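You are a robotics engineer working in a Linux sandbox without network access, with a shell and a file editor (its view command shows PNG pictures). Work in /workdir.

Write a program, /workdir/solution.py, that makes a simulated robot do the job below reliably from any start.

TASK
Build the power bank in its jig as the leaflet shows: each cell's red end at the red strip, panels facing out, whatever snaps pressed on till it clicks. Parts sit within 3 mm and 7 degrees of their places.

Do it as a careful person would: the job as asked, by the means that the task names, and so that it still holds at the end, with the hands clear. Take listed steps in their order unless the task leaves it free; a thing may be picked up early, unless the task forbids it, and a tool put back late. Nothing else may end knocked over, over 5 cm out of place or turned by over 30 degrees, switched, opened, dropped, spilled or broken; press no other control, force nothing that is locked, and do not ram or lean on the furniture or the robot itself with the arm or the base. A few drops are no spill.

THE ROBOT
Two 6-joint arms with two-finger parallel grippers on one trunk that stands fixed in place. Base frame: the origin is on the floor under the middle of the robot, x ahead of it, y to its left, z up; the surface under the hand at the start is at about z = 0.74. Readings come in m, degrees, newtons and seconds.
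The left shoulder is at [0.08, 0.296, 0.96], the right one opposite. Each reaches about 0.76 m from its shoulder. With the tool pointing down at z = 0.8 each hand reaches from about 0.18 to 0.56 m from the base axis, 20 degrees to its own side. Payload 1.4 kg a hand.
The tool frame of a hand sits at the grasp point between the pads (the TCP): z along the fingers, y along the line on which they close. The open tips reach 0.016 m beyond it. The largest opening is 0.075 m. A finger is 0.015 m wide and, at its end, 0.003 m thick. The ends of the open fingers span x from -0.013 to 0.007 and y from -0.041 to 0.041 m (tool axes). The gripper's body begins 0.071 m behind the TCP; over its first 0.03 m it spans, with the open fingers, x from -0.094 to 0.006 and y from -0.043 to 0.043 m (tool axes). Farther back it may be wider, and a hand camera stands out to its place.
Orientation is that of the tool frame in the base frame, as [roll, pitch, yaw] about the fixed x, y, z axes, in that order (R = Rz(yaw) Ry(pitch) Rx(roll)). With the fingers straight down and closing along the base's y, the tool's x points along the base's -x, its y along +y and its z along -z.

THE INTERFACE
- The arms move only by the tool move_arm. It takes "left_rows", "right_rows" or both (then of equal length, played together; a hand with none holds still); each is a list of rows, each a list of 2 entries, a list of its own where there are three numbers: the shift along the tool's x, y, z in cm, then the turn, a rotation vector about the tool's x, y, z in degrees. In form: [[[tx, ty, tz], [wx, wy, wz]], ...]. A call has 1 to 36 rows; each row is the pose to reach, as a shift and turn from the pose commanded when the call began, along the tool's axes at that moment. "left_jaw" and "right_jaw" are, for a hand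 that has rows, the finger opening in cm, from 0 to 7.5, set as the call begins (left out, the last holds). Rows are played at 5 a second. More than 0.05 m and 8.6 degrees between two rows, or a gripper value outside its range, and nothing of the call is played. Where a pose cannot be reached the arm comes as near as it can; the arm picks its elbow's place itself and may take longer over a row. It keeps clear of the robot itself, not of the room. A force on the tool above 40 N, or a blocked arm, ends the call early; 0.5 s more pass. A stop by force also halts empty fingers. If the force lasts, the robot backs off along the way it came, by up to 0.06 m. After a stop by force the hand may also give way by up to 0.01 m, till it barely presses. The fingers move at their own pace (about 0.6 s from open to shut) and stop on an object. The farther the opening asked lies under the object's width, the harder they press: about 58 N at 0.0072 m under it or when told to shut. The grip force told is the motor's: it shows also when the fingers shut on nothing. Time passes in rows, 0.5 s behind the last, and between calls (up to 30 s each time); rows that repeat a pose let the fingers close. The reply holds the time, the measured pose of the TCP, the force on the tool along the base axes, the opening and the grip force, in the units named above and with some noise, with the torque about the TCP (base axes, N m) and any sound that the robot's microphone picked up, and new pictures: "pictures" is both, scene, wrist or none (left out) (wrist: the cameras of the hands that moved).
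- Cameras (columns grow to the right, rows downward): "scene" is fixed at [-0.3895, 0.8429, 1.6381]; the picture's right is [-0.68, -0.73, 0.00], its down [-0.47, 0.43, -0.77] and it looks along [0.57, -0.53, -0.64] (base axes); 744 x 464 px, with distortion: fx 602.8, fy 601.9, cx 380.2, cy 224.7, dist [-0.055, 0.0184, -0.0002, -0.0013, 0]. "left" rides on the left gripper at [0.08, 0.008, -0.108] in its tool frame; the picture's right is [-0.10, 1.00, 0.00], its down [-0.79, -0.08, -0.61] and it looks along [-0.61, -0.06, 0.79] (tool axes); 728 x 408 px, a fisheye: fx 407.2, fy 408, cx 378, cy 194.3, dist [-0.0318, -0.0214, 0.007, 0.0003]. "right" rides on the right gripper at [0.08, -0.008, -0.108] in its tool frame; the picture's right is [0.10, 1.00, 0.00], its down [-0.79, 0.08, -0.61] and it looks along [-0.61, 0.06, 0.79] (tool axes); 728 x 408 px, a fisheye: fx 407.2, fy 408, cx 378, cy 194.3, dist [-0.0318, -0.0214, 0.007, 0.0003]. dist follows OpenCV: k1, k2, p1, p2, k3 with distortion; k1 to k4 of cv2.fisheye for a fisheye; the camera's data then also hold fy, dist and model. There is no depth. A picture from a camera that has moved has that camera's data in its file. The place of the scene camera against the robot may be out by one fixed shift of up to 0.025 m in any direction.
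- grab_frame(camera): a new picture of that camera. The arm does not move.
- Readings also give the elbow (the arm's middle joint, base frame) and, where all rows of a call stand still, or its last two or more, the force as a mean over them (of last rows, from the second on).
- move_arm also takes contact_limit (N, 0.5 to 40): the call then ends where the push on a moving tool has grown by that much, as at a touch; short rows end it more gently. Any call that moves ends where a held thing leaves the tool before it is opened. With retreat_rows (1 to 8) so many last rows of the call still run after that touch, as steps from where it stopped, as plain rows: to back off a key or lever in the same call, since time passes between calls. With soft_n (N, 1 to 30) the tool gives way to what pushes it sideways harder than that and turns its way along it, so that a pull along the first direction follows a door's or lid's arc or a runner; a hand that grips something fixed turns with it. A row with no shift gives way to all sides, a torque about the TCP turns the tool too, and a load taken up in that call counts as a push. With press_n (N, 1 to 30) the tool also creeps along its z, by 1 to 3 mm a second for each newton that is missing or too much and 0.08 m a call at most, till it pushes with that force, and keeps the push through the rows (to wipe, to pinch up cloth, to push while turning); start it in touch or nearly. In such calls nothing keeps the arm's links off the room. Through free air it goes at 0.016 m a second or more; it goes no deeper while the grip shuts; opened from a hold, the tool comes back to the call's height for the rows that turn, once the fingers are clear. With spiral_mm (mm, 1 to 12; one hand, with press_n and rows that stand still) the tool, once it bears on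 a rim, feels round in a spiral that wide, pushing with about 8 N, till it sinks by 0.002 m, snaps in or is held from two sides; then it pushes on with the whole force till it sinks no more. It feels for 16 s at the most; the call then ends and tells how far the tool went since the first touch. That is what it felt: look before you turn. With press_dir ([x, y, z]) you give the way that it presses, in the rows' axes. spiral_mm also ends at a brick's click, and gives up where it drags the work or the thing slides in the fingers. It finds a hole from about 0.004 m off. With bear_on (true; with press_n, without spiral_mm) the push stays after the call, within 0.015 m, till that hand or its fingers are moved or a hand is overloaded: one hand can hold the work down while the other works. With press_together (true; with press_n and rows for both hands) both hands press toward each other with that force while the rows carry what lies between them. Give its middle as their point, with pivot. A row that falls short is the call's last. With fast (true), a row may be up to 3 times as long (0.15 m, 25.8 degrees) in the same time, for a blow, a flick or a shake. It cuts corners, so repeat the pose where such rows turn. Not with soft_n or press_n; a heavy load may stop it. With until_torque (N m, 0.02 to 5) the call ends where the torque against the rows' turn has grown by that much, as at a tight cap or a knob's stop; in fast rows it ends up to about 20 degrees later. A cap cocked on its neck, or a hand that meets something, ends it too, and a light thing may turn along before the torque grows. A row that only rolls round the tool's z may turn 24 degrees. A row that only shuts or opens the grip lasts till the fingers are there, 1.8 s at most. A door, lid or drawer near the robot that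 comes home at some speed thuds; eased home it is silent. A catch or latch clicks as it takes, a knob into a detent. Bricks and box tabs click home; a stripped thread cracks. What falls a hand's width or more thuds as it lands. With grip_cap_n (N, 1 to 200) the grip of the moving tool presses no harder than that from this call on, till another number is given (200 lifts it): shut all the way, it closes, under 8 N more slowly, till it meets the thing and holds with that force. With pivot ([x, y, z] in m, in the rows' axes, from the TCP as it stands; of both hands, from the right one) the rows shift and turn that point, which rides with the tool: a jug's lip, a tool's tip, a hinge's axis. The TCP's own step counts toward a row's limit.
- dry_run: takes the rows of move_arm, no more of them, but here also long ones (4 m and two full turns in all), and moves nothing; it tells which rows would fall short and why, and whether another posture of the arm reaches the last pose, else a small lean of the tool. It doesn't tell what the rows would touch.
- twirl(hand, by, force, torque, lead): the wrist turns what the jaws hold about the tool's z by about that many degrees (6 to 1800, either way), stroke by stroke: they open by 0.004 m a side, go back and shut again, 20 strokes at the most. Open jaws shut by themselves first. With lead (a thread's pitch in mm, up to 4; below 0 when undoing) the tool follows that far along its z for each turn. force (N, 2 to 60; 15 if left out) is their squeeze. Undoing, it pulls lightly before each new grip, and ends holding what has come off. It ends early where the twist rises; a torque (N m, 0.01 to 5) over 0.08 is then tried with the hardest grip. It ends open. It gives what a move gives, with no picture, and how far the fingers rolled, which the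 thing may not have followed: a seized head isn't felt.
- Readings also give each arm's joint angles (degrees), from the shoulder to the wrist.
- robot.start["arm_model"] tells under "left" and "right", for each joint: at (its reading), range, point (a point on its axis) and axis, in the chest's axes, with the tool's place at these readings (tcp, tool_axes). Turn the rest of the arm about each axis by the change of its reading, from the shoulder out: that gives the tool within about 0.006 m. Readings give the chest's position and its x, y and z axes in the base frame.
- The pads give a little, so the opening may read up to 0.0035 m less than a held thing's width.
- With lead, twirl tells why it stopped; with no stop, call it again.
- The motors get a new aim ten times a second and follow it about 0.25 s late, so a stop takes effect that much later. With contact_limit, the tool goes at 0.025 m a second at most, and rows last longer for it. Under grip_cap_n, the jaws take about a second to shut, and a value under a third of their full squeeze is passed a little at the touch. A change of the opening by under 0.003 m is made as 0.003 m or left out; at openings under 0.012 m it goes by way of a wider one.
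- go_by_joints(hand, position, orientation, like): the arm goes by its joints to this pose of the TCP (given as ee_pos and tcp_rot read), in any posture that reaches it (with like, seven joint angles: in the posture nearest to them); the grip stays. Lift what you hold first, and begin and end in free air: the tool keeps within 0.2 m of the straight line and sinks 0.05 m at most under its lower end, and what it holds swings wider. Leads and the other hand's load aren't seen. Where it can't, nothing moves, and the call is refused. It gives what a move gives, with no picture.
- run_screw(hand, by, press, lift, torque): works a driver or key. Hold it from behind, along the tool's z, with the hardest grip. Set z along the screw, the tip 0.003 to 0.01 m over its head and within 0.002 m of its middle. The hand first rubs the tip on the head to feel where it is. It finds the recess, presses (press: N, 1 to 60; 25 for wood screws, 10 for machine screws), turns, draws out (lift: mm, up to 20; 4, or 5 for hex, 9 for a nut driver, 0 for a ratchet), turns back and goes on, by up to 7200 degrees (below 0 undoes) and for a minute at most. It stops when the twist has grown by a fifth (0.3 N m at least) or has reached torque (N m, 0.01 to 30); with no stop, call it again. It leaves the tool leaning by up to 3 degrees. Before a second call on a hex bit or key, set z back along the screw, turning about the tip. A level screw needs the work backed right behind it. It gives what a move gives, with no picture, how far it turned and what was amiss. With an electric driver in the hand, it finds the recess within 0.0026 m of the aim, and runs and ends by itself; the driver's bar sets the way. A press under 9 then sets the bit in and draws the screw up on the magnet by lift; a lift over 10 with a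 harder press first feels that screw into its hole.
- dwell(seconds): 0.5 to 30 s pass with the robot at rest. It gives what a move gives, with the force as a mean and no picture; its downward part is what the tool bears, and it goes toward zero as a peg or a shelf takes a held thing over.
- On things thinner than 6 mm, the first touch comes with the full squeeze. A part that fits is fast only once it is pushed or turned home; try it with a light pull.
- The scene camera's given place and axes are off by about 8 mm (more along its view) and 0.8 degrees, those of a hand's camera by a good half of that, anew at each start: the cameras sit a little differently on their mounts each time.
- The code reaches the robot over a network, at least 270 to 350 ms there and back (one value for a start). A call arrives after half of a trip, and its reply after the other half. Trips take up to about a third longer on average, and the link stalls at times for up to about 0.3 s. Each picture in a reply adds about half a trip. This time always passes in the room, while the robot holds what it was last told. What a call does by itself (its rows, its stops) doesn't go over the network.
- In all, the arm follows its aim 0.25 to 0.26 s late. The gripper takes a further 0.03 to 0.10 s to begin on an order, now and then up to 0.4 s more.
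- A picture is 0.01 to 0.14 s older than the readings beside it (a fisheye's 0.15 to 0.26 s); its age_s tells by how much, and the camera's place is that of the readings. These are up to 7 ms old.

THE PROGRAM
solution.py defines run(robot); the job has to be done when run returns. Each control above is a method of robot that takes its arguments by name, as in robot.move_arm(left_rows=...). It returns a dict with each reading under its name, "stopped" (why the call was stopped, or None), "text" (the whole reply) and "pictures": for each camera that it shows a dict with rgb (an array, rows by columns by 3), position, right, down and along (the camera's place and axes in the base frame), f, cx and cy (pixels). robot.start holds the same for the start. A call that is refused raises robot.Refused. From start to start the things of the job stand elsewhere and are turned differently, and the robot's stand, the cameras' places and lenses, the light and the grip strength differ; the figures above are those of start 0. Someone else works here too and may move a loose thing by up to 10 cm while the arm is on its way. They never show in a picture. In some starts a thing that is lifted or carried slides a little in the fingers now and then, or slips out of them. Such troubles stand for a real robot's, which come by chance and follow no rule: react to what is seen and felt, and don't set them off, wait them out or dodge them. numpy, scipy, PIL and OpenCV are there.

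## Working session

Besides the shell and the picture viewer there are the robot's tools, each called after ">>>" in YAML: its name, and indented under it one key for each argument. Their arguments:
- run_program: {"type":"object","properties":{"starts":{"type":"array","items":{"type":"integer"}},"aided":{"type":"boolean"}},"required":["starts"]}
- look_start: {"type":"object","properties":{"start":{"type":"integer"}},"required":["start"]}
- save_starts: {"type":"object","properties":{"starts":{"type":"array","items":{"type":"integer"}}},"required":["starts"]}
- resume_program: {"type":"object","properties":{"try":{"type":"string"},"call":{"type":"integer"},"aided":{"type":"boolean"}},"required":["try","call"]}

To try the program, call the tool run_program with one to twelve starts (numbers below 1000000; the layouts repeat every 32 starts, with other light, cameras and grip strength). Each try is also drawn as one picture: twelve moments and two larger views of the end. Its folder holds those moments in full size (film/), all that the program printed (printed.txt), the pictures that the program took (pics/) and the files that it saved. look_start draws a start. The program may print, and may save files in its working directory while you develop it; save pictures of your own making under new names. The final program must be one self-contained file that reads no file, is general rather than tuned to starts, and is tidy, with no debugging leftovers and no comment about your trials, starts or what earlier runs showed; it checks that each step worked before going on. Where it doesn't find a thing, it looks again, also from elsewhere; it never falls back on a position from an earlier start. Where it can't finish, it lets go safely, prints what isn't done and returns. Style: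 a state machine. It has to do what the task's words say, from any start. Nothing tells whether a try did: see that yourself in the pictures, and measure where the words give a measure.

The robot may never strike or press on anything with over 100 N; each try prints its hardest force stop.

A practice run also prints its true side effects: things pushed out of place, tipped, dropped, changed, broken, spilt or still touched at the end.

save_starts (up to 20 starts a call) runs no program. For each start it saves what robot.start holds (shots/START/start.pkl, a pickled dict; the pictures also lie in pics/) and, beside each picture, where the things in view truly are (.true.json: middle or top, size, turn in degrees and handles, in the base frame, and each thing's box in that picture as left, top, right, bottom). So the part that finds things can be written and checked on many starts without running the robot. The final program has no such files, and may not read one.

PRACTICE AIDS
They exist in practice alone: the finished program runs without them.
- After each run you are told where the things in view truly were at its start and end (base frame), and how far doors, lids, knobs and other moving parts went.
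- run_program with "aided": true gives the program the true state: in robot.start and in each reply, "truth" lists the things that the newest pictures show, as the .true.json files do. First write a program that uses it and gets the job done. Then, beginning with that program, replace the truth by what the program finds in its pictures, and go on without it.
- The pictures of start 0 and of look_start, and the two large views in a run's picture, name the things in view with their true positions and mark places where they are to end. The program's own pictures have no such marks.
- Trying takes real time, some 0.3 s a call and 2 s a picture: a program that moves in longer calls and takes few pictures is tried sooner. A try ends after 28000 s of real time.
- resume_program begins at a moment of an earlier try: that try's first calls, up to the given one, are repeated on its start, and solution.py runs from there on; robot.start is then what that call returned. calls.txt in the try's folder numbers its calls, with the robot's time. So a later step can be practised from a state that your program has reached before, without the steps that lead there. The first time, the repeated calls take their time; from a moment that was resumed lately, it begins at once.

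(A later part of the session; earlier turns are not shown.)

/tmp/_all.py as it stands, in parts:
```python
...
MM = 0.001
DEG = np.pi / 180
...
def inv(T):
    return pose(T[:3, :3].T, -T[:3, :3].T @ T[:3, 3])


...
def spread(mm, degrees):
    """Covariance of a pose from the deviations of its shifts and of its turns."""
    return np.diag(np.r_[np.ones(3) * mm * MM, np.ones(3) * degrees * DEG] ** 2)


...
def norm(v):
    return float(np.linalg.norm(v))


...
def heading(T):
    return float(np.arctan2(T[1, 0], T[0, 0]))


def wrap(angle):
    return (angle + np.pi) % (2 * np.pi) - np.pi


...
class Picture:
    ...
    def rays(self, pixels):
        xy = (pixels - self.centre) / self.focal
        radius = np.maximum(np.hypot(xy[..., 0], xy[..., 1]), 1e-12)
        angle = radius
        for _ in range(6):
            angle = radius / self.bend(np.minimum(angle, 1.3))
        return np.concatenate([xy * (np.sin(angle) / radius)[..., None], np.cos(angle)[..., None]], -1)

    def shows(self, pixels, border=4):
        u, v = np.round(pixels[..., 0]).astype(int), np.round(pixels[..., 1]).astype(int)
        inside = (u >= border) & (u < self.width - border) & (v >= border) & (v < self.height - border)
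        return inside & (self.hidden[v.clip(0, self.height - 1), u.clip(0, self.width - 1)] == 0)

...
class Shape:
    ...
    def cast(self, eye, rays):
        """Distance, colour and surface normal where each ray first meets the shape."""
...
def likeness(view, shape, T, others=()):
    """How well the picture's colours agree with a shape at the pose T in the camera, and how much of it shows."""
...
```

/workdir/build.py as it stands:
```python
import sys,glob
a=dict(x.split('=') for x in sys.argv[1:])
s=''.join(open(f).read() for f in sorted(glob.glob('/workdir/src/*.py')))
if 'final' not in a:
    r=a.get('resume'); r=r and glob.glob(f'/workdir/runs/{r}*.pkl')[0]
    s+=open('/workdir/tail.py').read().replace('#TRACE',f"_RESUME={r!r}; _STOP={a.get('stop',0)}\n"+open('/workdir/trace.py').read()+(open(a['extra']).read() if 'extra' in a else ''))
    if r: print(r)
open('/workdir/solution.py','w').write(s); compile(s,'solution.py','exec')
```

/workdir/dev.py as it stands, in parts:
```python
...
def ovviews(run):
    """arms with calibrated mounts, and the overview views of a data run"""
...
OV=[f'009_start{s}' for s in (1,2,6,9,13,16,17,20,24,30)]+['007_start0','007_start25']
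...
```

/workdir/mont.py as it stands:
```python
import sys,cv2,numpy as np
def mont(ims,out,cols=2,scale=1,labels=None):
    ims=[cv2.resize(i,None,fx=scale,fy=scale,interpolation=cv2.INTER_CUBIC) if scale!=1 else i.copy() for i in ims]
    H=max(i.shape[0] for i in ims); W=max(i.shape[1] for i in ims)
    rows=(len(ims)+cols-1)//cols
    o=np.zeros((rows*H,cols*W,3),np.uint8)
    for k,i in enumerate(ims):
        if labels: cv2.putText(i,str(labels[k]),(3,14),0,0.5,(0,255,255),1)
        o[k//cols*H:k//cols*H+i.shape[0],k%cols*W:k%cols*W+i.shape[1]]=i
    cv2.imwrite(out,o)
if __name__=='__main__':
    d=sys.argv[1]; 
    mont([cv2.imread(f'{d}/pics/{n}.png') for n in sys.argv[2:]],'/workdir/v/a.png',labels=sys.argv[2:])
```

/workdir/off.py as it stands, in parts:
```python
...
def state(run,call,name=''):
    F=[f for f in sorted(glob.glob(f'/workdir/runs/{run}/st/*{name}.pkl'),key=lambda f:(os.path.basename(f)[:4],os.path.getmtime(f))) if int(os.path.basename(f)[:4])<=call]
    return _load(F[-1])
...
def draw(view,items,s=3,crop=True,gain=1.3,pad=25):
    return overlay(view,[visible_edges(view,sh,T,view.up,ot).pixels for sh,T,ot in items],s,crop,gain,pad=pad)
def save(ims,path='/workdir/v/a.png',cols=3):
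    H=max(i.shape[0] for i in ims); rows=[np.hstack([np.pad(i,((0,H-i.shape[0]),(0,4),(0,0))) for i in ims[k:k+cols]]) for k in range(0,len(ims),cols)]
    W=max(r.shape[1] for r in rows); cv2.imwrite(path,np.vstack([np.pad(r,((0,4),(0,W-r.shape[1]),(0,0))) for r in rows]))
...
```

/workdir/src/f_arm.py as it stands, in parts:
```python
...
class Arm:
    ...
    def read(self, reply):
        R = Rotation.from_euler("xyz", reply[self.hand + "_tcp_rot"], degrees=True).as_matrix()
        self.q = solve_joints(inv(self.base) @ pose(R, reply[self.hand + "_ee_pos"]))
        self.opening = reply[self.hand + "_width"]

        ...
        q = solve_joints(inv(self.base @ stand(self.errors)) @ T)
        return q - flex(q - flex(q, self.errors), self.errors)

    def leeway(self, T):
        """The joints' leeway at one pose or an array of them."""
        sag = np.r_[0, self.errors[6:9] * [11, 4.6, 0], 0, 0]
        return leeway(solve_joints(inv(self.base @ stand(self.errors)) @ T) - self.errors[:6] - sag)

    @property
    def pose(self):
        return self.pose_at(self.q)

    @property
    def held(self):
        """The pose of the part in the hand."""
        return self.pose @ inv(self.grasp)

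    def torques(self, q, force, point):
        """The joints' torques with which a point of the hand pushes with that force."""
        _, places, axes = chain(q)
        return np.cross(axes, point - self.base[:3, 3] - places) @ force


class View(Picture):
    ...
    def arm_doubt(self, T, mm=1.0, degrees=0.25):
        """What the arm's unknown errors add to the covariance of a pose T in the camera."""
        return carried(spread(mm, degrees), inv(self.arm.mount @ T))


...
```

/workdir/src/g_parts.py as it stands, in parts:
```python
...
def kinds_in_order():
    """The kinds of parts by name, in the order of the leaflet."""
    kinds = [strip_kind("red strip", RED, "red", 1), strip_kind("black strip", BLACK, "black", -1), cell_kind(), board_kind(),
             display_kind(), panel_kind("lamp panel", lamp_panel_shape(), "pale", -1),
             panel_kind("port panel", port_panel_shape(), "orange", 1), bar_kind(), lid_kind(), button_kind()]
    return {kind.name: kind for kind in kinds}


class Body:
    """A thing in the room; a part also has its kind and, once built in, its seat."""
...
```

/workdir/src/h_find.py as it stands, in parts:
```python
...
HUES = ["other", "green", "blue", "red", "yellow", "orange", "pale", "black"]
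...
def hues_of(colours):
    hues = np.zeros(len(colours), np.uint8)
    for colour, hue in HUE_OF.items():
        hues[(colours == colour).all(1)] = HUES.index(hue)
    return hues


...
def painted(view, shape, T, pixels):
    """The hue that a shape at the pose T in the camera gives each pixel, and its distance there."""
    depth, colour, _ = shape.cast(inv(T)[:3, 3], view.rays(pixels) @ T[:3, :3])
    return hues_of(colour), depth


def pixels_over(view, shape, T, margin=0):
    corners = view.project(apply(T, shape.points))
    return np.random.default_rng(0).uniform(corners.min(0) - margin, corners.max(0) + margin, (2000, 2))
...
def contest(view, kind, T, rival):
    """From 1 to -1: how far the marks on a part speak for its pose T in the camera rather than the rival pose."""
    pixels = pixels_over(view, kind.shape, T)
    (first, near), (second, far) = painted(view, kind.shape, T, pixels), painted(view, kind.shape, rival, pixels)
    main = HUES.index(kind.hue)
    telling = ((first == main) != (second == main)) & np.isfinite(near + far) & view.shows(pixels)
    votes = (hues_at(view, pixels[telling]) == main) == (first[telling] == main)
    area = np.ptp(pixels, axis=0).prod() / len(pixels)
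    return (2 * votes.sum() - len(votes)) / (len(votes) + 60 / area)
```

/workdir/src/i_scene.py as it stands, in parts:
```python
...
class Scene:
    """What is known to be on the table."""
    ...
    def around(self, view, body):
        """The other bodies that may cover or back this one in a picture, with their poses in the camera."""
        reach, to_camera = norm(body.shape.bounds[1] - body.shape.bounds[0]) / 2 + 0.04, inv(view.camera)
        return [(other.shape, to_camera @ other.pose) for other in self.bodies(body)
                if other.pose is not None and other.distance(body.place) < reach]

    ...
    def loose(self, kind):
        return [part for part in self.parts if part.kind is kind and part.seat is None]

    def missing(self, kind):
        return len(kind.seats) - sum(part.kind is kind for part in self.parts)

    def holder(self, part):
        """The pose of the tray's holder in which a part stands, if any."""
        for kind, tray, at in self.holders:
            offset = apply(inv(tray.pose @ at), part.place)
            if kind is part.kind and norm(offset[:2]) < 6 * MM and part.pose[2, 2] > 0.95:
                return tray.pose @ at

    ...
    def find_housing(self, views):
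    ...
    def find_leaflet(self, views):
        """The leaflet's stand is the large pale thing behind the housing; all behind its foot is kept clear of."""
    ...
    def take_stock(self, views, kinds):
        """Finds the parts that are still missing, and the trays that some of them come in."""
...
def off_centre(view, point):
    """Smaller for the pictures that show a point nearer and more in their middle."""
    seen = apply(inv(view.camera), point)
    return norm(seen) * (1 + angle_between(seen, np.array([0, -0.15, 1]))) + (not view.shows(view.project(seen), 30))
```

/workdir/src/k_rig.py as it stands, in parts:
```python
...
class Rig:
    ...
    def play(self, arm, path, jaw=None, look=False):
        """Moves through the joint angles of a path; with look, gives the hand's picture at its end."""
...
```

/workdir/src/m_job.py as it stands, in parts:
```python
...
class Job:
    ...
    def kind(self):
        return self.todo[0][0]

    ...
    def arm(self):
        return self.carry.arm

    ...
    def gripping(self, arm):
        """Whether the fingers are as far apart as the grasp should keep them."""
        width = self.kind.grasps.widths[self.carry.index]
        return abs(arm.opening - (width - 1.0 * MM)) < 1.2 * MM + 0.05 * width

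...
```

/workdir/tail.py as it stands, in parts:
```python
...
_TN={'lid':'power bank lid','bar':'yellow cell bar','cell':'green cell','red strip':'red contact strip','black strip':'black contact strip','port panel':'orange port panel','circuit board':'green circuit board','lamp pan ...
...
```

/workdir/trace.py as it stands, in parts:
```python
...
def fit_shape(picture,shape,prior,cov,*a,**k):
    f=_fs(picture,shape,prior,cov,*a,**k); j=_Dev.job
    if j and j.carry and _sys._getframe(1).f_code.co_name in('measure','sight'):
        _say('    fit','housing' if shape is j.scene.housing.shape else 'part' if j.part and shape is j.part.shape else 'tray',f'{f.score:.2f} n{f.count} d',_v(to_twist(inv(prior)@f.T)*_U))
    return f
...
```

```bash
    def put_aside(self):
        """Gives up a grasp with which the part would not go in."""
        goal = self.planner(self.part).aside(self.arm) if self.kind.stands else None
        if goal is None:
            return self.bring if self.carry.final else self.put_down
        self.shun()
        self.carry.goal, self.carry.final = goal, False
        return self.put_down

    def bring(self):
        """Holds the part over its seat, and sees both in one picture."""
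        arm, entry = self.arm, self.kind.guides.entry
        seen = self.measure(self.travel(arm, self.tool_at((0, 0, entry + 14 * MM, 0)), look=True))
        if not self.gripping(arm) and arm.opening < self.kind.size.min() - 2 * MM:
            return self.setback(self.recover)
        if not seen:
            asides = np.array([self.tool_at((x, y, entry + 30 * MM, 0)) for x, y in ((0, -0.075), (0.04, -0.075), (0, 0.06))])
            asides = asides[np.isfinite(reach_costs(arm, asides))]
            if any(self.measure(self.travel(arm, aside, look=True)) for aside in asides) or len(asides):
                self.travel(arm, self.tool_at((0, 0, entry + 14 * MM, 0)))
        if not self.hunch:
            ray = unit(apply(inv(self.frame), (arm.pose @ arm.mount)[:3, 3]) - self.goal[:3, 3])
            self.hunch = Hunch(self.kind, ray, (0.5 if seen else 1.0) * MM)
        self.rig.settle(arm, self.tool_at((0, 0, entry + 5 * MM, 0)), inv(arm.grasp)[:3, 3], 0.8 * MM, 2.5 * MM, 3)
        self.measure(self.rig.look(arm))
        return self.insert

    def insert(self):
        """Sets the part down lightly where its seat most likely is, till it goes in; presses it on if it snaps."""
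        rig, arm, guides, clicks = self.rig, self.arm, self.kind.guides, self.rig.clicks
        bottom = min(guides.home - 2.5 * MM, guides.entry - 12 * MM)
        for _ in range(HOPS):
            offset = self.hunch.best() * [1, 1, 0, 1]
            rig.hop(arm, self.tool_at(offset), guides.entry + 7 * MM, bottom)
            landing = self.landing()
            chance = self.hunch.landed(landing)
            if guides.snap != "held" and chance > 0.8:
                if landing[2] > guides.home + 2 * MM:
                    rig.hop(arm, self.tool_at(offset), bottom, bottom - 5 * MM)
                return self.release
            if guides.snap == "held" and (chance > 0.3 or rig.clicks > clicks):
                if rig.clicks > clicks or rig.press(arm, apply(inv(arm.grasp), self.kind.shape.bounds[0] * Z)):
                    return self.release
                self.hunch.refused(landing)
                break
            arm.bias = arm.bias + 0.6 * self.frame[:3, :3] @ ((offset - landing)[:3] * [1, 1, 0])
        self.rounds += 1
        self.setbacks += 0.5
        return self.bring if self.rounds % 5 else self.setback(self.put_aside)

    def release(self):
        self.note_released(self.frame @ self.goal)
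        self.let_go()
        return {"held": self.tick_off, "tapped": self.tap, "": self.check}[self.kind.guides.snap]

    def tap(self):
        """Presses the part home with the shut fingertips."""
        rig, arm = self.rig, self.arm
        T, tip = fingertips_on(arm, apply(self.frame @ self.seat, self.kind.shape.bounds[1] * Z))
        self.travel(arm, shift(z=16 * MM) @ T, 0)
        rig.settle(arm, shift(z=7 * MM) @ T, tip, 0.8 * MM, 2.5 * MM, 3)
        rig.hop(arm, T, 4 * MM, -7 * MM)
        clicked = rig.press(arm, tip)
        rig.play(arm, rig.line(arm, shift(z=20 * MM) @ T, 8 * MM))
        return self.tick_off if clicked else self.check

    def check(self):
        """Looks whether the part lies in its seat."""
        part, scene = self.part, self.scene
        for distance in 0.0, 0.08:
            view = (self.look_at(part.place, distance) if distance else
                    self.travel(self.arm, hover(self.tool_at(), 50 * MM), WIDE, True))
            frame = scene.sight(view, scene.housing) if view else None
            if frame is None:
                continue
            part.pose, part.cov = frame @ self.goal, spread([1.5, 1.5, 3], 3)
            if scene.examine(view, part)[0] > 0.45:
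                off = to_twist(inv(frame @ self.goal) @ part.pose)
                off[3:] -= 0 if part.kind.axle is None else part.kind.axle * (part.kind.axle @ off[3:])
                if norm(off[:2]) < 2.5 * MM and abs(off[2]) < 3.5 * MM and norm(off[3:]) < 5 * DEG:
                    self.rounds += 1
                    return self.setback(self.tap) if self.kind.guides.snap and self.rounds < 3 else self.tick_off
        return self.setback(self.choose)

    def tick_off(self):
        self.scene.build_in(self.part, self.seat)
        self.todo.pop(0)
        self.part = self.last_seen = None
        self.setbacks = 0
        return self.choose

    def recover(self):
        """Sorts things out after a move that ended early."""
        arm = self.active
        if not self.scene.housing:
            return self.overview
        if not (arm and arm.holding):
            if self.part and self.carry.arm:
                self.shun()
            return self.choose
        self.part.pose = arm.held
        self.rig.play(arm, [arm.aim] * 4, 0)
        if arm.opening < self.kind.size.min() - 2 * MM:
            arm.holding = None
            return self.lose()
        self.rounds += 1
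        return self.put_aside if self.rounds > 1 else self.bring if self.carry.final else self.put_down

    def give_up(self):
        """Lays down what the hand holds, and takes the hands away."""
        arm = self.active
        if arm and arm.holding:
            goal = self.planner(self.part).aside(arm)
            if goal is not None:
                self.travel(arm, shift(z=14 * MM) @ goal @ arm.grasp)
                self.rig.hop(arm, goal @ arm.grasp, 11 * MM, -7 * MM)
            self.let_go()
        return self.finish

    def finish(self):
        self.park()
        return self.report

    def report(self):
        if self.todo:
            print("Not done:", ", ".join(kind.name for kind, _ in self.todo))
        else:
            print("The power bank is built.")


def run(robot):
    job = Job(robot)
    job.run(job.overview)
E
cat > trace.py <<'E'
def _report(job,name,nxt,dt):
    c=job.carry; nx=nxt and nxt.__name__
    if name=='overview': _say('overview',_v(job.scene.housing.place*1e3),'trays',len(job.scene.trays),'missing',[k.name for k in job.kinds.values() if job.scene.missing(k)],f'{dt:.0f}s')
    elif name in('choose','inspect') and nx in('inspect','take'):
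        G=job.part.kind.grasps.poses[c.index]
        _say(name.upper() if name=='choose' else name,job.part.kind.name,c.arm.hand,f'cost {c.cost:.1f}','final' if c.final else 'DETOUR','roll',round(np.arcsin(c.pick[2,1])/DEG),'pitch',round(np.arcsin(-c.pick[2,0])/DEG),'at',_v(G[:3,3]*1e3,0),'open',_v(c.opening*1e3),_true(job.part) if name=='inspect' else f"t={_Dev.last['t']:.0f}",f'{dt:.0f}s')
    elif name=='tick_off': _say('DONE',len(job.todo),'left')
    elif (name,nx) not in (('take','bring'),('take','put_down'),('put_down','choose'),('bring','insert'),('insert','release'),('release','tap'),('release','check'),('release','tick_off'),('tap','tick_off'),('check','tick_off'),('choose','finish'),('finish','report'),('report',None)):
        _say('** %s -> %s'%(name,nx),'setbacks',job.setbacks,_true(job.part) if job.part else '')
_wrap(Rig,'settle',lambda s,r,arm,T,*a,**k:_say('  settle',_v(r*1e3),'bias',_v(arm.bias*1e3)))
_wrap(Rig,'grip',lambda s,r,arm,jaw:_say('  grip',_v(jaw*1e3),'->',_v(arm.opening*1e3),'F',_Dev.last[arm.hand+'_gripper_force']))
_wrap(Rig,'press',lambda s,r,arm,point:_say('  press',r,_v(_Dev.job.landing()*_U[[0,1,2,3]]) if arm.holding else ''))
_wrap(Hunch,'landed',lambda s,r,l:_say('  hop',_v(l*_U[:4]),f'p={r:.2f} mean',_v(s.weights@s.offsets*_U[:4]),'F',_Dev.last[_Dev.job.arm.hand+'_contact_force']))
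_ex=Scene.examine
def _examine(s,view,part,mm=1.0):
    T=part.pose; r=_ex(s,view,part,mm); j=_Dev.job; by=_sys._getframe(1).f_code.co_name
    if by in('reexamine','check'): _say('  '+by,_v(r,2),'d',_v(to_twist(inv(T)@part.pose)*_U),_true(part) if by=='check' else '')
    return r
Scene.examine=_examine
_fs=fit_shape
def fit_shape(picture,shape,prior,cov,*a,**k):
    f=_fs(picture,shape,prior,cov,*a,**k); j=_Dev.job
    if j and j.carry and _sys._getframe(1).f_code.co_name in('measure','sight'):
        _say('    fit','housing' if shape is j.scene.housing.shape else 'part' if j.part and shape is j.part.shape else 'tray',f'{f.score:.2f} n{f.count} d',_v(to_twist(inv(prior)@f.T)*_U))
    return f
_wrap(Job,'measure',lambda j,r,view:_say('  measure',r,_v(j.landing()*_U[:4]),_true(j.part)))
_hi=Halted.__init__
def _halted(s,*a): _hi(s,*a); _say('** HALTED',str(a[0])[:150])
Halted.__init__=_halted
for _n in 'overview choose search inspect take put_down put_aside bring insert release tap check tick_off recover give_up finish report'.split(): _state(_n)
def _setup(job):
    if _STOP: job.todo=job.todo[:_STOP]
E
cat > ex/late.py <<'E'
def _setup(job):
    job.todo=job.todo[8:]
# experiment: look at the truth after each press, and accept a part that lies low without a click
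_pr=Rig.press
def _press(s,arm,point):
    r=_pr(s,arm,point); j=_Dev.job
    if arm.holding:
        s.look(arm); _say('  after press',_true(j.part))
        if not r and j.rounds>=2: _say('  ACCEPT without click'); return True
    return r
Rig.press=_press
_rl=Job.release
def release(j):
    if j.kind.name.endswith('panel'):
        r=j.rig.press(j.arm,apply(inv(j.arm.grasp),j.kind.shape.bounds[0]*Z))
    _rl(j); return j.check if j.kind.guides.snap!='held' else j.peek
Job.release=release
def peek(j):
    j.travel(j.arm, hover(j.tool_at(), 50 * MM), WIDE, True); _say('  peek',_true(j.part)); return j.tick_off
Job.peek=peek
E
python3 build.py extra=ex/late.py && python3 -m pyflakes solution.py 2>/dev/null | head; cat tfind.py | head -40; cat tplan.py | head -40
```

```text
from dev import *
K=dict(lid=lid_kind(),bar=bar_kind(),cell=cell_kind(),red=strip_kind('red strip',RED,'red',1),black=strip_kind('black strip',BLACK,'black',-1),
 port=panel_kind('port panel',port_panel_shape(),'orange',1),board=board_kind(),lamp=panel_kind('lamp panel',lamp_panel_shape(),'pale',-1),display=display_kind(),button=button_kind())
TN=dict(lid='power bank lid',bar='yellow cell bar',cell='green cell',red='red contact strip',black='black contact strip',port='orange port panel',board='green circuit board',lamp='white lamp panel',display='charge display',button='red lamp button')
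def one(run,verbose=False):
    arms,V,tr=ovviews(run); S=Scene(arms.values()); t0=time.time()
    S.find_housing(V); S.find_leaflet(V); out=[]
    def find(k,g=()):
        t=time.time(); f=S.find(V,K[k],g); l=[]
        for m,p in sorted(f,key=lambda e:-e[0]):
            d=min([(norm(p.place-x['centre']),x['yaw']) for x in tr if x['name']==TN[k]] or [(9,0)])
            flip='F' if k in('lid','port','board','lamp') and abs(wrap(heading(p.pose)-d[1]*DEG))>.5 else ''
            l.append(f"{'+' if p in S.parts else '-'}{m*100:.0f}/{d[0]*1e3:.0f}{flip}")
        out.append(f'{k}({time.time()-t:.0f}s) '+' '.join(l)+(' MISSING' if S.missing(K[k]) else ''))
    for k in ['lid','bar','cell','red','black','port']: find(k)
    a=S.find_tray(V,cell_tray_shape(),[(K['red'],0,0),(K['black'],0,-46)])
    b=S.find_tray(V,part_tray_shape(),[(K['bar'],5,75),(K['bar'],5,123),(K['port'],-65,0)])
    for k,tray,p in [('red',a,(0,0,17)),('black',a,(0,-46,17)),('port',b,(-65,0,20.3)),('board',b,(0,0,20.7)),('lamp',b,(-115,0,20.3))]:
        if S.missing(K[k]): find(k,[tray.pose@shift(*np.array(p)*MM)] if tray else [])
    for k in ['display','button']: find(k)
    h=S.housing
    print(f'{run} housing {h.place[:2].round(3)} {heading(h.pose)/DEG:.1f} leaf {S.leaflet and (S.leaflet.place[0]-h.place[0]).round(3)} trays {bool(a)+0}{bool(b)+0} {time.time()-t0:.0f}s |',' | '.join(out),flush=True)
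    return S,V,tr
if __name__=='__main__':
    for r in sys.argv[1:]: one(OV[int(r)])
from tfind import *
from tr import truth
ST=pickle.load(open('shots/0/start.pkl','rb'))
def tpose(t): return pose(rot(Z*t['yaw']*DEG),t['centre'])
def scene(s,hxy):
    arms=[Arm(h,ST) for h in SIDE]; S=Scene(arms); S.housing=Body(housing_shape(),pose(rot(-Z*np.pi/2),(*hxy,.74))); S.refresh()
    for t in truth(s):
        for k in K:
            if TN[k]==t['name']: S.parts.append(Body(K[k].shape,tpose(t),K[k])); S.parts[-1].t=t
    g=lambda k:[p for p in S.parts if p.kind is K[k]]
    for k,sh,d in (('red',cell_tray_shape(),0),('board',part_tray_shape(),0)):
        if g(k): T=g(k)[0].pose.copy(); T[2,3]=.74; S.trays.append(Body(sh,T))
    return S,g
if __name__=='__main__':
    for s in range(32):
        T=truth(s); g=lambda n:[(*np.round(t['centre'][:2],2).tolist(),int(t['yaw'])) for t in T if t['name']==n]
        print(s,'red',g('red contact strip'),'board',g('green circuit board'),'lid',g('power bank lid'),g('power bank shell'))
```

```bash
cd /workdir; cat > ed.py <<'E'
def sub(f,a,b,n=1):
    f='/workdir/src/'+f if '/' not in f else f
    s=open(f).read(); assert s.count(a)>=1,(f,a); open(f,'w').write(s.replace(a,b) if n==0 else s.replace(a,b,n))
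def cut(f,a,b,new):
    f='/workdir/src/'+f if '/' not in f else f
    s=open(f).read(); i=s.index(a); j=s.index(b,i) if b else len(s); open(f,'w').write(s[:i]+new+s[j:])
E
python3 - <<'E'
from ed import *
f='m_job.py'
sub(f,'if not self.gripping(arm) and arm.opening < self.kind.size.min() - 2 * MM:','if arm.empty:')
sub(f,'''        self.rig.play(arm, [arm.aim] * 4, 0)
        if arm.opening < self.kind.size.min() - 2 * MM:''','''        self.rig.play(arm, [arm.aim] * 4)
        if arm.empty:''')
sub('f_arm.py','''    def torques(self''','''    @property
    def empty(self):
        """Whether the fingers have shut on nothing."""
        return self.opening < 1.2 * MM

    def torques(self''')
E
cat > tfind.py <<'E'
from off import *
import dev
def one(run):
    j=state(run,0,'overview') if glob.glob(f'runs/{run}/st/0000_overview.pkl') else None
    arms,Vs,tr=dev.ovviews(run)
    for v in Vs: v.__class__=View
    for a in arms.values(): a.__class__=Arm
    S=Scene(list(arms.values())); K=kinds_in_order(); t0=time.time()
    S.find_housing(Vs); S.find_leaflet(Vs); S.take_stock(Vs,K); out=[]
    for p in S.parts:
        d=min([(norm(p.place-x['centre']),x['yaw']) for x in tr if x['name']==_TN[p.kind.name]] or [(9,0)])
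        flip='F' if p.kind.name in('lid','port panel','circuit board','lamp panel') and abs(wrap(heading(p.pose)-d[1]*DEG))>.5 else ''
        out.append(f"{p.kind.name[:4]}{d[0]*1e3:.0f}{flip}")
    print(run,f'{time.time()-t0:.0f}s',' '.join(out),'MISSING',[k.name for k in K.values() if S.missing(k)],flush=True)
from off import _TN
if __name__=='__main__':
    for r in sys.argv[1:]: one(dev.OV[int(r)])
E
python3 build.py extra=ex/late.py; (timeout 500 python3 tfind.py 0 1 2 > /tmp/a.txt 2>&1 &  timeout 500 python3 tfind.py 3 4 10 > /tmp/b.txt 2>&1; wait); sleep 20; cat /tmp/a.txt /tmp/b.txt
```

```text
009_start1 48s lid2 bar3 bar3 cell3 cell3 cell2 cell3 cell3 cell4 red 3 blac3 port3 circ2 lamp4 disp2 butt2 MISSING []
009_start2 79s lid3 bar4 bar5 cell2 cell2 cell1 cell3 cell3 cell4 red 3 blac2 port4 circ3 disp4 butt3 MISSING ['lamp panel']
009_start6 54s lid3 bar2 bar1 cell3 cell2 cell2 cell2 cell3 cell3 red 2 blac2 port1 circ1 lamp2F disp1 butt3 MISSING []
009_start9 59s lid2 bar3 bar2 cell1 cell1 cell3 cell4 cell1 cell3 red 4 blac4 port2 circ2 lamp2 disp0 butt3 MISSING []
009_start13 51s lid2 bar2 bar2 cell3 cell3 cell4 cell4 cell3 cell4 red 6 blac5 port2 circ1 lamp2 disp2 butt3 MISSING []
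007_start0 51s lid2 bar3 bar4 cell5 cell5 cell4 cell4 cell3 cell3 red 3 blac3 port2 circ3 lamp4 butt5 MISSING ['display']
```

```bash
cd /workdir; cat > t.py <<'E'
from tfind import *
import dev
for run in '009_start6','009_start2':
    arms,Vs,tr=dev.ovviews(run)
    for v in Vs: v.__class__=View
    for a in arms.values(): a.__class__=Arm
    S=Scene(list(arms.values())); K=kinds_in_order()
    S.find_housing(Vs); S.find_leaflet(Vs); S.take_stock(Vs,K)
    print(len(S.trays),[(k.name,V((t.pose@a)[:3,3]*1e3)) for k,t,a in S.holders])
    for p in S.loose(K['lamp panel']): print(p.pose.round(3),S.holder(p))
    print([t for t in tr if 'lamp panel' in t['name']])
    k,t,a=[h for h in S.holders if h[0].name=='lamp panel'][0]
    p=Body(k.shape,t.pose@a,k,spread(2,1.5)); ims=[]
    for v in sorted(Vs,key=lambda v:off_centre(v,p.place))[:4]:
        p=Body(k.shape,t.pose@a,k,spread(2,1.5)); T=inv(v.camera)@p.pose; ot=S.around(v,p) if run[-1]=='2' else []
        f=fit_shape(v,k.shape,T,p.cov+v.arm_doubt(T,2.5,.75),v.up,ot); print(round(f.score,2),f.count,likeness(v,k.shape,f.T,ot))
        ims.append(draw(v,[(k.shape,f.T,ot)],3,True,1.0,20))
    if run[-1]=='6': all_=ims
save(all_+ims,cols=4)
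E
python3 t.py
```

```text
2 [('red strip', '629.9 348.3 757.0'), ('black strip', '584.0 349.8 757.0'), ('bar', '575.1 -294.1 758.3'), ('bar', '623.1 -293.2 758.3'), ('port panel', '498.8 -225.5 760.3'), ('circuit board', '500.0 -290.5 760.7'), ('lamp panel', '497.9 -175.5 760.3')]
[[-0.017 -1.    -0.01   0.496]
 [ 0.999 -0.018  0.052 -0.177]
 [-0.052 -0.009  0.999  0.761]
 [ 0.     0.     0.     1.   ]] [[ 0.0187  0.9998  0.      0.4979]
 [-0.9998  0.0187  0.     -0.1755]
 [ 0.      0.      1.      0.7603]
 [ 0.      0.      0.      1.    ]]
[{'name': 'white lamp panel', 'centre': [0.498, -0.176, 0.76], 'size': [0.004, 0.06, 0.025], 'yaw': -89.0, 'tilt': 0, 'foot_top_z': [0.748, 0.773]}]
0.5 129 (np.float64(0.7420924574209246), np.float64(0.6199095022624435))
0.4 143 (np.float64(0.8933333333333333), np.float64(0.6535947712418301))
0.47 152 (np.float64(0.1171003717472119), np.float64(0.8621794871794872))
0.4 151 (np.float64(0.36472346786248133), np.float64(0.8050541516245487))
2 [('red strip', '583.8 350.3 757.0'), ('black strip', '537.8 351.0 757.0'), ('bar', '574.3 -283.7 758.3'), ('bar', '620.6 -296.3 758.3'), ('port panel', '520.4 -196.4 760.3'), ('circuit board', '503.3 -259.1 760.7'), ('lamp panel', '533.5 -148.2 760.3')]
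[{'name': 'white lamp panel', 'centre': [0.537, -0.148, 0.76], 'size': [0.004, 0.06, 0.025], 'yaw': -105.0, 'tilt': 0, 'foot_top_z': [0.748, 0.773]}]
0.65 132 (np.float64(0.46680080482897385), np.float64(0.7622699386503068))
0.54 214 (np.float64(0.448692152917505), np.float64(0.7646153846153846))
0.39 55 (np.float64(0.0), np.float64(0.6162079510703364))
0.69 127 (np.float64(0.2509505703422053), np.float64(0.7623188405797101))
```

View /workdir/v/a.png

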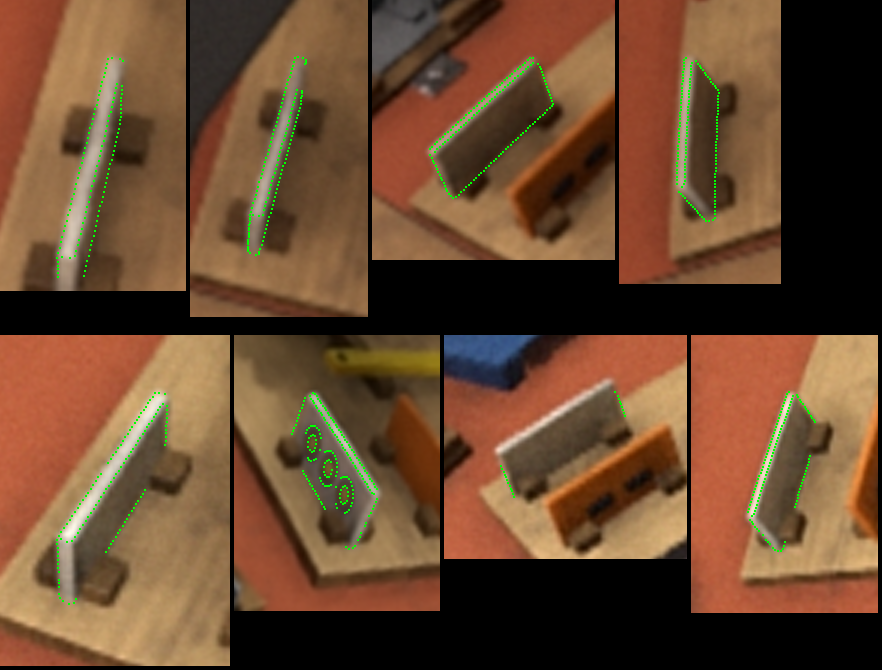

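```bash
cd /workdir; python3 - <<'E'
from ed import *
sub('h_find.py','''    """The hue that a shape at the pose T in the camera gives each pixel, and its distance there."""
    depth, colour, _ = shape.cast(inv(T)[:3, 3], view.rays(pixels) @ T[:3, :3])
    return hues_of(colour), depth
''','''    """The hue that a shape at the pose T in the camera gives each pixel, and its distance there.
    Steep pale faces take on the table's colour, so they count for nothing."""
    depth, colour, normal = shape.cast(inv(T)[:3, 3], view.rays(pixels) @ T[:3, :3])
    hues = hues_of(colour)
    hues[(hues == HUES.index("pale")) & (normal @ (view.up @ T[:3, :3]) < 0.5)] = 0
    return hues, depth
''')
sub('h_find.py','''    telling = ((first == main) != (second == main)) & np.isfinite(near + far) & view.shows(pixels)''','''    telling = ((first == main) != (second == main)) & (first > 0) & (second > 0) & view.shows(pixels)''')
sub('h_find.py','''(first, near), (second, far) = painted(view, kind.shape, T, pixels), painted(view, kind.shape, rival, pixels)''','''first, second = painted(view, kind.shape, T, pixels)[0], painted(view, kind.shape, rival, pixels)[0]''')
sub('i_scene.py','norm(offset[:2]) < 6 * MM','norm(offset[:2]) < 14 * MM')
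sub('d_models.py','(0, (0, -32.5, 0)','(0, (0, -32.5, 0)') if False else None
E
grep -n "170, 130, 90\|150, 110, 75\|110, 85, 60" src/*.py; timeout 500 python3 tfind.py 1 2 > /tmp/a.txt 2>&1 &  timeout 500 python3 tfind.py 10 6 > /tmp/b.txt 2>&1; wait; cat /tmp/a.txt /tmp/b.txt; python3 build.py extra=ex/late.py
```

```text
src/d_models.py:72:                            (1, (0, -32.5, 0), 7, 0.05, (170, 130, 90)), (1, (0, 32.5, 0), 4.2, 0.05, (150, 110, 75))])
src/d_models.py:78:    return Shape(boxes, [(2, (-9, 19.5 * s, -3.6), 2.46, 0.05, (110, 85, 60)) for s in BOTH], step=1.5)
009_start2 44s lid3 bar4 bar5 cell2 cell2 cell1 cell3 cell3 cell4 red 3 blac2 port4 circ3 lamp4 disp5 butt3 MISSING []
009_start6 51s lid3 bar2 bar1 cell3 cell2 cell2 cell2 cell3 cell3 red 2 blac2 port1 circ1 lamp2 disp1 butt3 MISSING []
007_start0 42s lid2 bar3 bar4 cell5 cell5 cell4 cell4 cell3 cell3 red 3 blac3 port2 circ3 lamp3 butt5 MISSING ['display']
009_start17 42s lid2 bar4 bar4 cell3 cell2 cell3 cell5 cell4 cell6 red 3 blac3 port2 circ3 lamp3 butt3 MISSING ['display']
```

>>> run_program:
  starts: [3,18,1,17]
  aided: true

```text
start 3: the program ran to its end; ended at 665 s after 243 calls; force stops 0; side effects: none; picture: runs/017_start3/film.png
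truly, at the start (base frame, m): black contact strip middle [0.483, 0.3, 0.757], turned -90.0 degrees; red contact strip middle [0.529, 0.3, 0.757], turned -90.0 degrees; white lamp panel middle [0.448, -0.23, 0.76], turned -96.0 degrees; orange port panel middle [0.443, -0.28, 0.76], turned -96.0 degrees; green circuit board middle [0.436, -0.344, 0.761], turned -96.0 degrees; green cell middle [0.35, 0.509, 0.749], turned -149.0 degrees; green cell middle [0.306, 0.373, 0.749], turned 71.0 degrees; green cell middle [0.409, 0.324, 0.758], turned -90.0 degrees; green cell middle [0.364, 0.251, 0.756], turned -100.0 degrees; green cell middle [0.409, 0.228, 0.758], turned -90.0 degrees; green cell middle [0.433, 0.177, 0.76], turned 136.0 degrees; charge display middle [0.301, -0.354, 0.747], turned 71.0 degrees; yellow cell bar middle [0.51, -0.357, 0.758], turned -96.0 degrees; yellow cell bar middle [0.558, -0.362, 0.758], turned -96.0 degrees; power bank lid middle [0.591, -0.005, 0.762], turned -90.0 degrees; red lamp button middle [0.53, -0.159, 0.745], turned -11.0 degrees
truly, at the end (base frame, m): black contact strip middle [0.483, 0.3, 0.757], turned -90.0 degrees; red contact strip middle [0.529, 0.3, 0.757], turned -90.0 degrees; white lamp panel middle [0.448, -0.23, 0.76], turned -96.0 degrees; orange port panel middle [0.443, -0.28, 0.76], turned -96.0 degrees; green circuit board middle [0.424, -0.105, 0.758], turned -85.0 degrees; green cell middle [0.35, 0.509, 0.749], turned -149.0 degrees; green cell middle [0.306, 0.373, 0.749], turned 71.0 degrees; green cell middle [0.409, 0.324, 0.758], turned -90.0 degrees; green cell middle [0.364, 0.251, 0.756], turned -100.0 degrees; green cell middle [0.409, 0.228, 0.758], turned -90.0 degrees; green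 cell middle [0.433, 0.177, 0.76], turned 136.0 degrees; charge display middle [0.433, -0.159, 0.749], turned 82.0 degrees; yellow cell bar middle [0.51, -0.357, 0.758], turned -96.0 degrees; yellow cell bar middle [0.558, -0.362, 0.758], turned -96.0 degrees; power bank lid middle [0.591, -0.005, 0.762], turned -90.0 degrees; red lamp button middle [0.53, -0.159, 0.745], turned -11.0 degrees
Not done: display, lamp panel, port panel, bar, bar, lid, button

start 18: the program ran to its end; ended at 683 s after 222 calls; force stops 0; side effects: none; picture: runs/017_start18/film.png
truly, at the start (base frame, m): black contact strip middle [0.495, 0.296, 0.757], turned -89.0 degrees; red contact strip middle [0.541, 0.297, 0.757], turned -89.0 degrees; white lamp panel middle [0.409, -0.201, 0.76], turned -93.0 degrees; orange port panel middle [0.406, -0.251, 0.76], turned -93.0 degrees; green circuit board middle [0.403, -0.316, 0.761], turned -93.0 degrees; green cell middle [0.34, 0.537, 0.749], turned -152.0 degrees; green cell middle [0.205, 0.276, 0.749], turned -83.0 degrees; green cell middle [0.384, 0.293, 0.757], turned -90.0 degrees; green cell middle [0.39, 0.269, 0.758], turned 91.0 degrees; green cell middle [0.215, 0.134, 0.749], turned -133.0 degrees; green cell middle [0.383, 0.17, 0.757], turned 100.0 degrees; charge display middle [0.593, -0.309, 0.747], turned 149.0 degrees; yellow cell bar middle [0.477, -0.325, 0.758], turned -93.0 degrees; yellow cell bar middle [0.525, -0.327, 0.758], turned -93.0 degrees; power bank lid middle [0.538, 0.01, 0.762], turned -90.0 degrees; red lamp button middle [0.323, -0.359, 0.745], turned -1.0 degrees
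truly, at the end (base frame, m): black contact strip middle [0.495, 0.296, 0.757], turned -89.0 degrees; red contact strip middle [0.541, 0.297, 0.757], turned -89.0 degrees; white lamp panel middle [0.408, -0.201, 0.76], turned -93.0 degrees; orange port panel middle [0.406, -0.251, 0.76], turned -93.0 degrees; green circuit board middle [0.414, -0.099, 0.758], turned -120.0 degrees; green cell middle [0.34, 0.537, 0.749], turned -152.0 degrees; green cell middle [0.205, 0.276, 0.749], turned -83.0 degrees; green cell middle [0.384, 0.293, 0.757], turned -90.0 degrees; green cell middle [0.39, 0.269, 0.758], turned 91.0 degrees; green cell middle [0.215, 0.134, 0.749], turned -133.0 degrees; green cell middle [0.383, 0.17, 0.757], turned 100.0 degrees; charge display middle [0.418, -0.048, 0.756], turned -127.0 degrees; yellow cell bar middle [0.477, -0.325, 0.758], turned -93.0 degrees; yellow cell bar middle [0.525, -0.327, 0.758], turned -93.0 degrees; power bank lid middle [0.538, 0.01, 0.762], turned -90.0 degrees; red lamp button middle [0.323, -0.359, 0.745], turned -1.0 degrees
Not done: display, lamp panel, port panel, bar, bar, lid, button

start 1: the program ran to its end; ended at 805 s after 313 calls; force stops 0; side effects: none; picture: runs/017_start1/film.png
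truly, at the start (base frame, m): black contact strip middle [0.533, 0.4, 0.757], turned -90.0 degrees; red contact strip middle [0.579, 0.4, 0.757], turned -90.0 degrees; white lamp panel middle [0.326, -0.162, 0.76], turned -68.0 degrees; orange port panel middle [0.344, -0.209, 0.76], turned -68.0 degrees; green circuit board middle [0.368, -0.269, 0.761], turned -68.0 degrees; green cell middle [0.534, 0.631, 0.749], turned -112.0 degrees; green cell middle [0.459, 0.472, 0.758], turned -90.0 degrees; green cell middle [0.405, 0.424, 0.755], turned 95.0 degrees; green cell middle [0.245, 0.233, 0.749], turned -32.0 degrees; green cell middle [0.459, 0.328, 0.758], turned -90.0 degrees; green cell middle [0.449, 0.242, 0.751], turned -105.0 degrees; charge display middle [0.344, -0.237, 0.755], turned -66.0 degrees; yellow cell bar middle [0.44, -0.246, 0.758], turned -68.0 degrees; yellow cell bar middle [0.484, -0.229, 0.758], turned -68.0 degrees; power bank lid middle [0.615, 0.125, 0.762], turned -94.0 degrees; red lamp button middle [0.36, -0.039, 0.745], turned 41.0 degrees
truly, at the end (base frame, m): black contact strip middle [0.533, 0.4, 0.757], turned -90.0 degrees; red contact strip middle [0.579, 0.4, 0.757], turned -90.0 degrees; white lamp panel middle [0.472, 0.194, 0.761], turned -90.0 degrees; orange port panel middle [0.329, 0.059, 0.752], turned -88.0 degrees; green circuit board middle [0.471, -0.004, 0.759], turned -60.0 degrees; green cell middle [0.534, 0.631, 0.749], turned -112.0 degrees; green cell middle [0.459, 0.472, 0.758], turned -90.0 degrees; green cell middle [0.405, 0.424, 0.755], turned 95.0 degrees; green cell middle [0.245, 0.233, 0.749], turned -32.0 degrees; green cell middle [0.459, 0.328, 0.758], turned -90.0 degrees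; green cell middle [0.449, 0.242, 0.751], turned -105.0 degrees; charge display middle [0.469, 0.024, 0.76], turned -27.0 degrees; yellow cell bar middle [0.44, -0.247, 0.758], turned -68.0 degrees; yellow cell bar middle [0.484, -0.229, 0.758], turned -68.0 degrees; power bank lid middle [0.615, 0.125, 0.762], turned -94.0 degrees; red lamp button middle [0.36, -0.039, 0.745], turned 41.0 degrees
Not done: port panel, bar, bar, lid, button

start 17: the program ran to its end; ended at 753 s after 294 calls; force stops 0; side effects: none; picture: runs/017_start17/film.png
truly, at the start (base frame, m): black contact strip middle [0.533, 0.3, 0.757], turned -90.0 degrees; red contact strip middle [0.579, 0.3, 0.757], turned -90.0 degrees; white lamp panel middle [0.472, -0.193, 0.76], turned -90.0 degrees; orange port panel middle [0.472, -0.243, 0.76], turned -90.0 degrees; green circuit board middle [0.472, -0.308, 0.761], turned -90.0 degrees; green cell middle [0.383, 0.512, 0.749], turned 155.0 degrees; green cell middle [0.292, 0.265, 0.749], turned 33.0 degrees; green cell middle [0.449, 0.343, 0.757], turned -89.0 degrees; green cell middle [0.362, 0.322, 0.749], turned -43.0 degrees; green cell middle [0.459, 0.228, 0.758], turned -90.0 degrees; green cell middle [0.446, 0.132, 0.752], turned -119.0 degrees; charge display middle [0.337, -0.338, 0.747], turned -177.0 degrees; yellow cell bar middle [0.547, -0.314, 0.758], turned -90.0 degrees; yellow cell bar middle [0.595, -0.314, 0.758], turned -90.0 degrees; power bank lid middle [0.625, -0.034, 0.762], turned 88.0 degrees; red lamp button middle [0.294, -0.25, 0.745], turned 168.0 degrees
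truly, at the end (base frame, m): black contact strip middle [0.533, 0.3, 0.757], turned -90.0 degrees; red contact strip middle [0.579, 0.3, 0.757], turned -90.0 degrees; white lamp panel middle [0.473, -0.192, 0.761], turned -90.0 degrees; orange port panel middle [0.468, -0.244, 0.76], turned -90.0 degrees; green circuit board middle [0.471, -0.091, 0.758], turned -91.0 degrees; green cell middle [0.383, 0.512, 0.749], turned 155.0 degrees; green cell middle [0.292, 0.265, 0.749], turned 33.0 degrees; green cell middle [0.449, 0.343, 0.757], turned -89.0 degrees; green cell middle [0.362, 0.322, 0.749], turned -43.0 degrees; green cell middle [0.459, 0.228, 0.758], turned -90.0 degrees; green cell middle [0.446, 0.132, 0.752], turned -119.0 degrees; charge display middle [0.495, -0.051, 0.756], turned 126.0 degrees; yellow cell bar middle [0.547, -0.314, 0.758], turned -90.0 degrees; yellow cell bar middle [0.595, -0.314, 0.758], turned -90.0 degrees; power bank lid middle [0.625, -0.034, 0.762], turned 88.0 degrees; red lamp button middle [0.294, -0.25, 0.745], turned 168.0 degrees
Not done: display, lamp panel, port panel, bar, bar, lid, button
```

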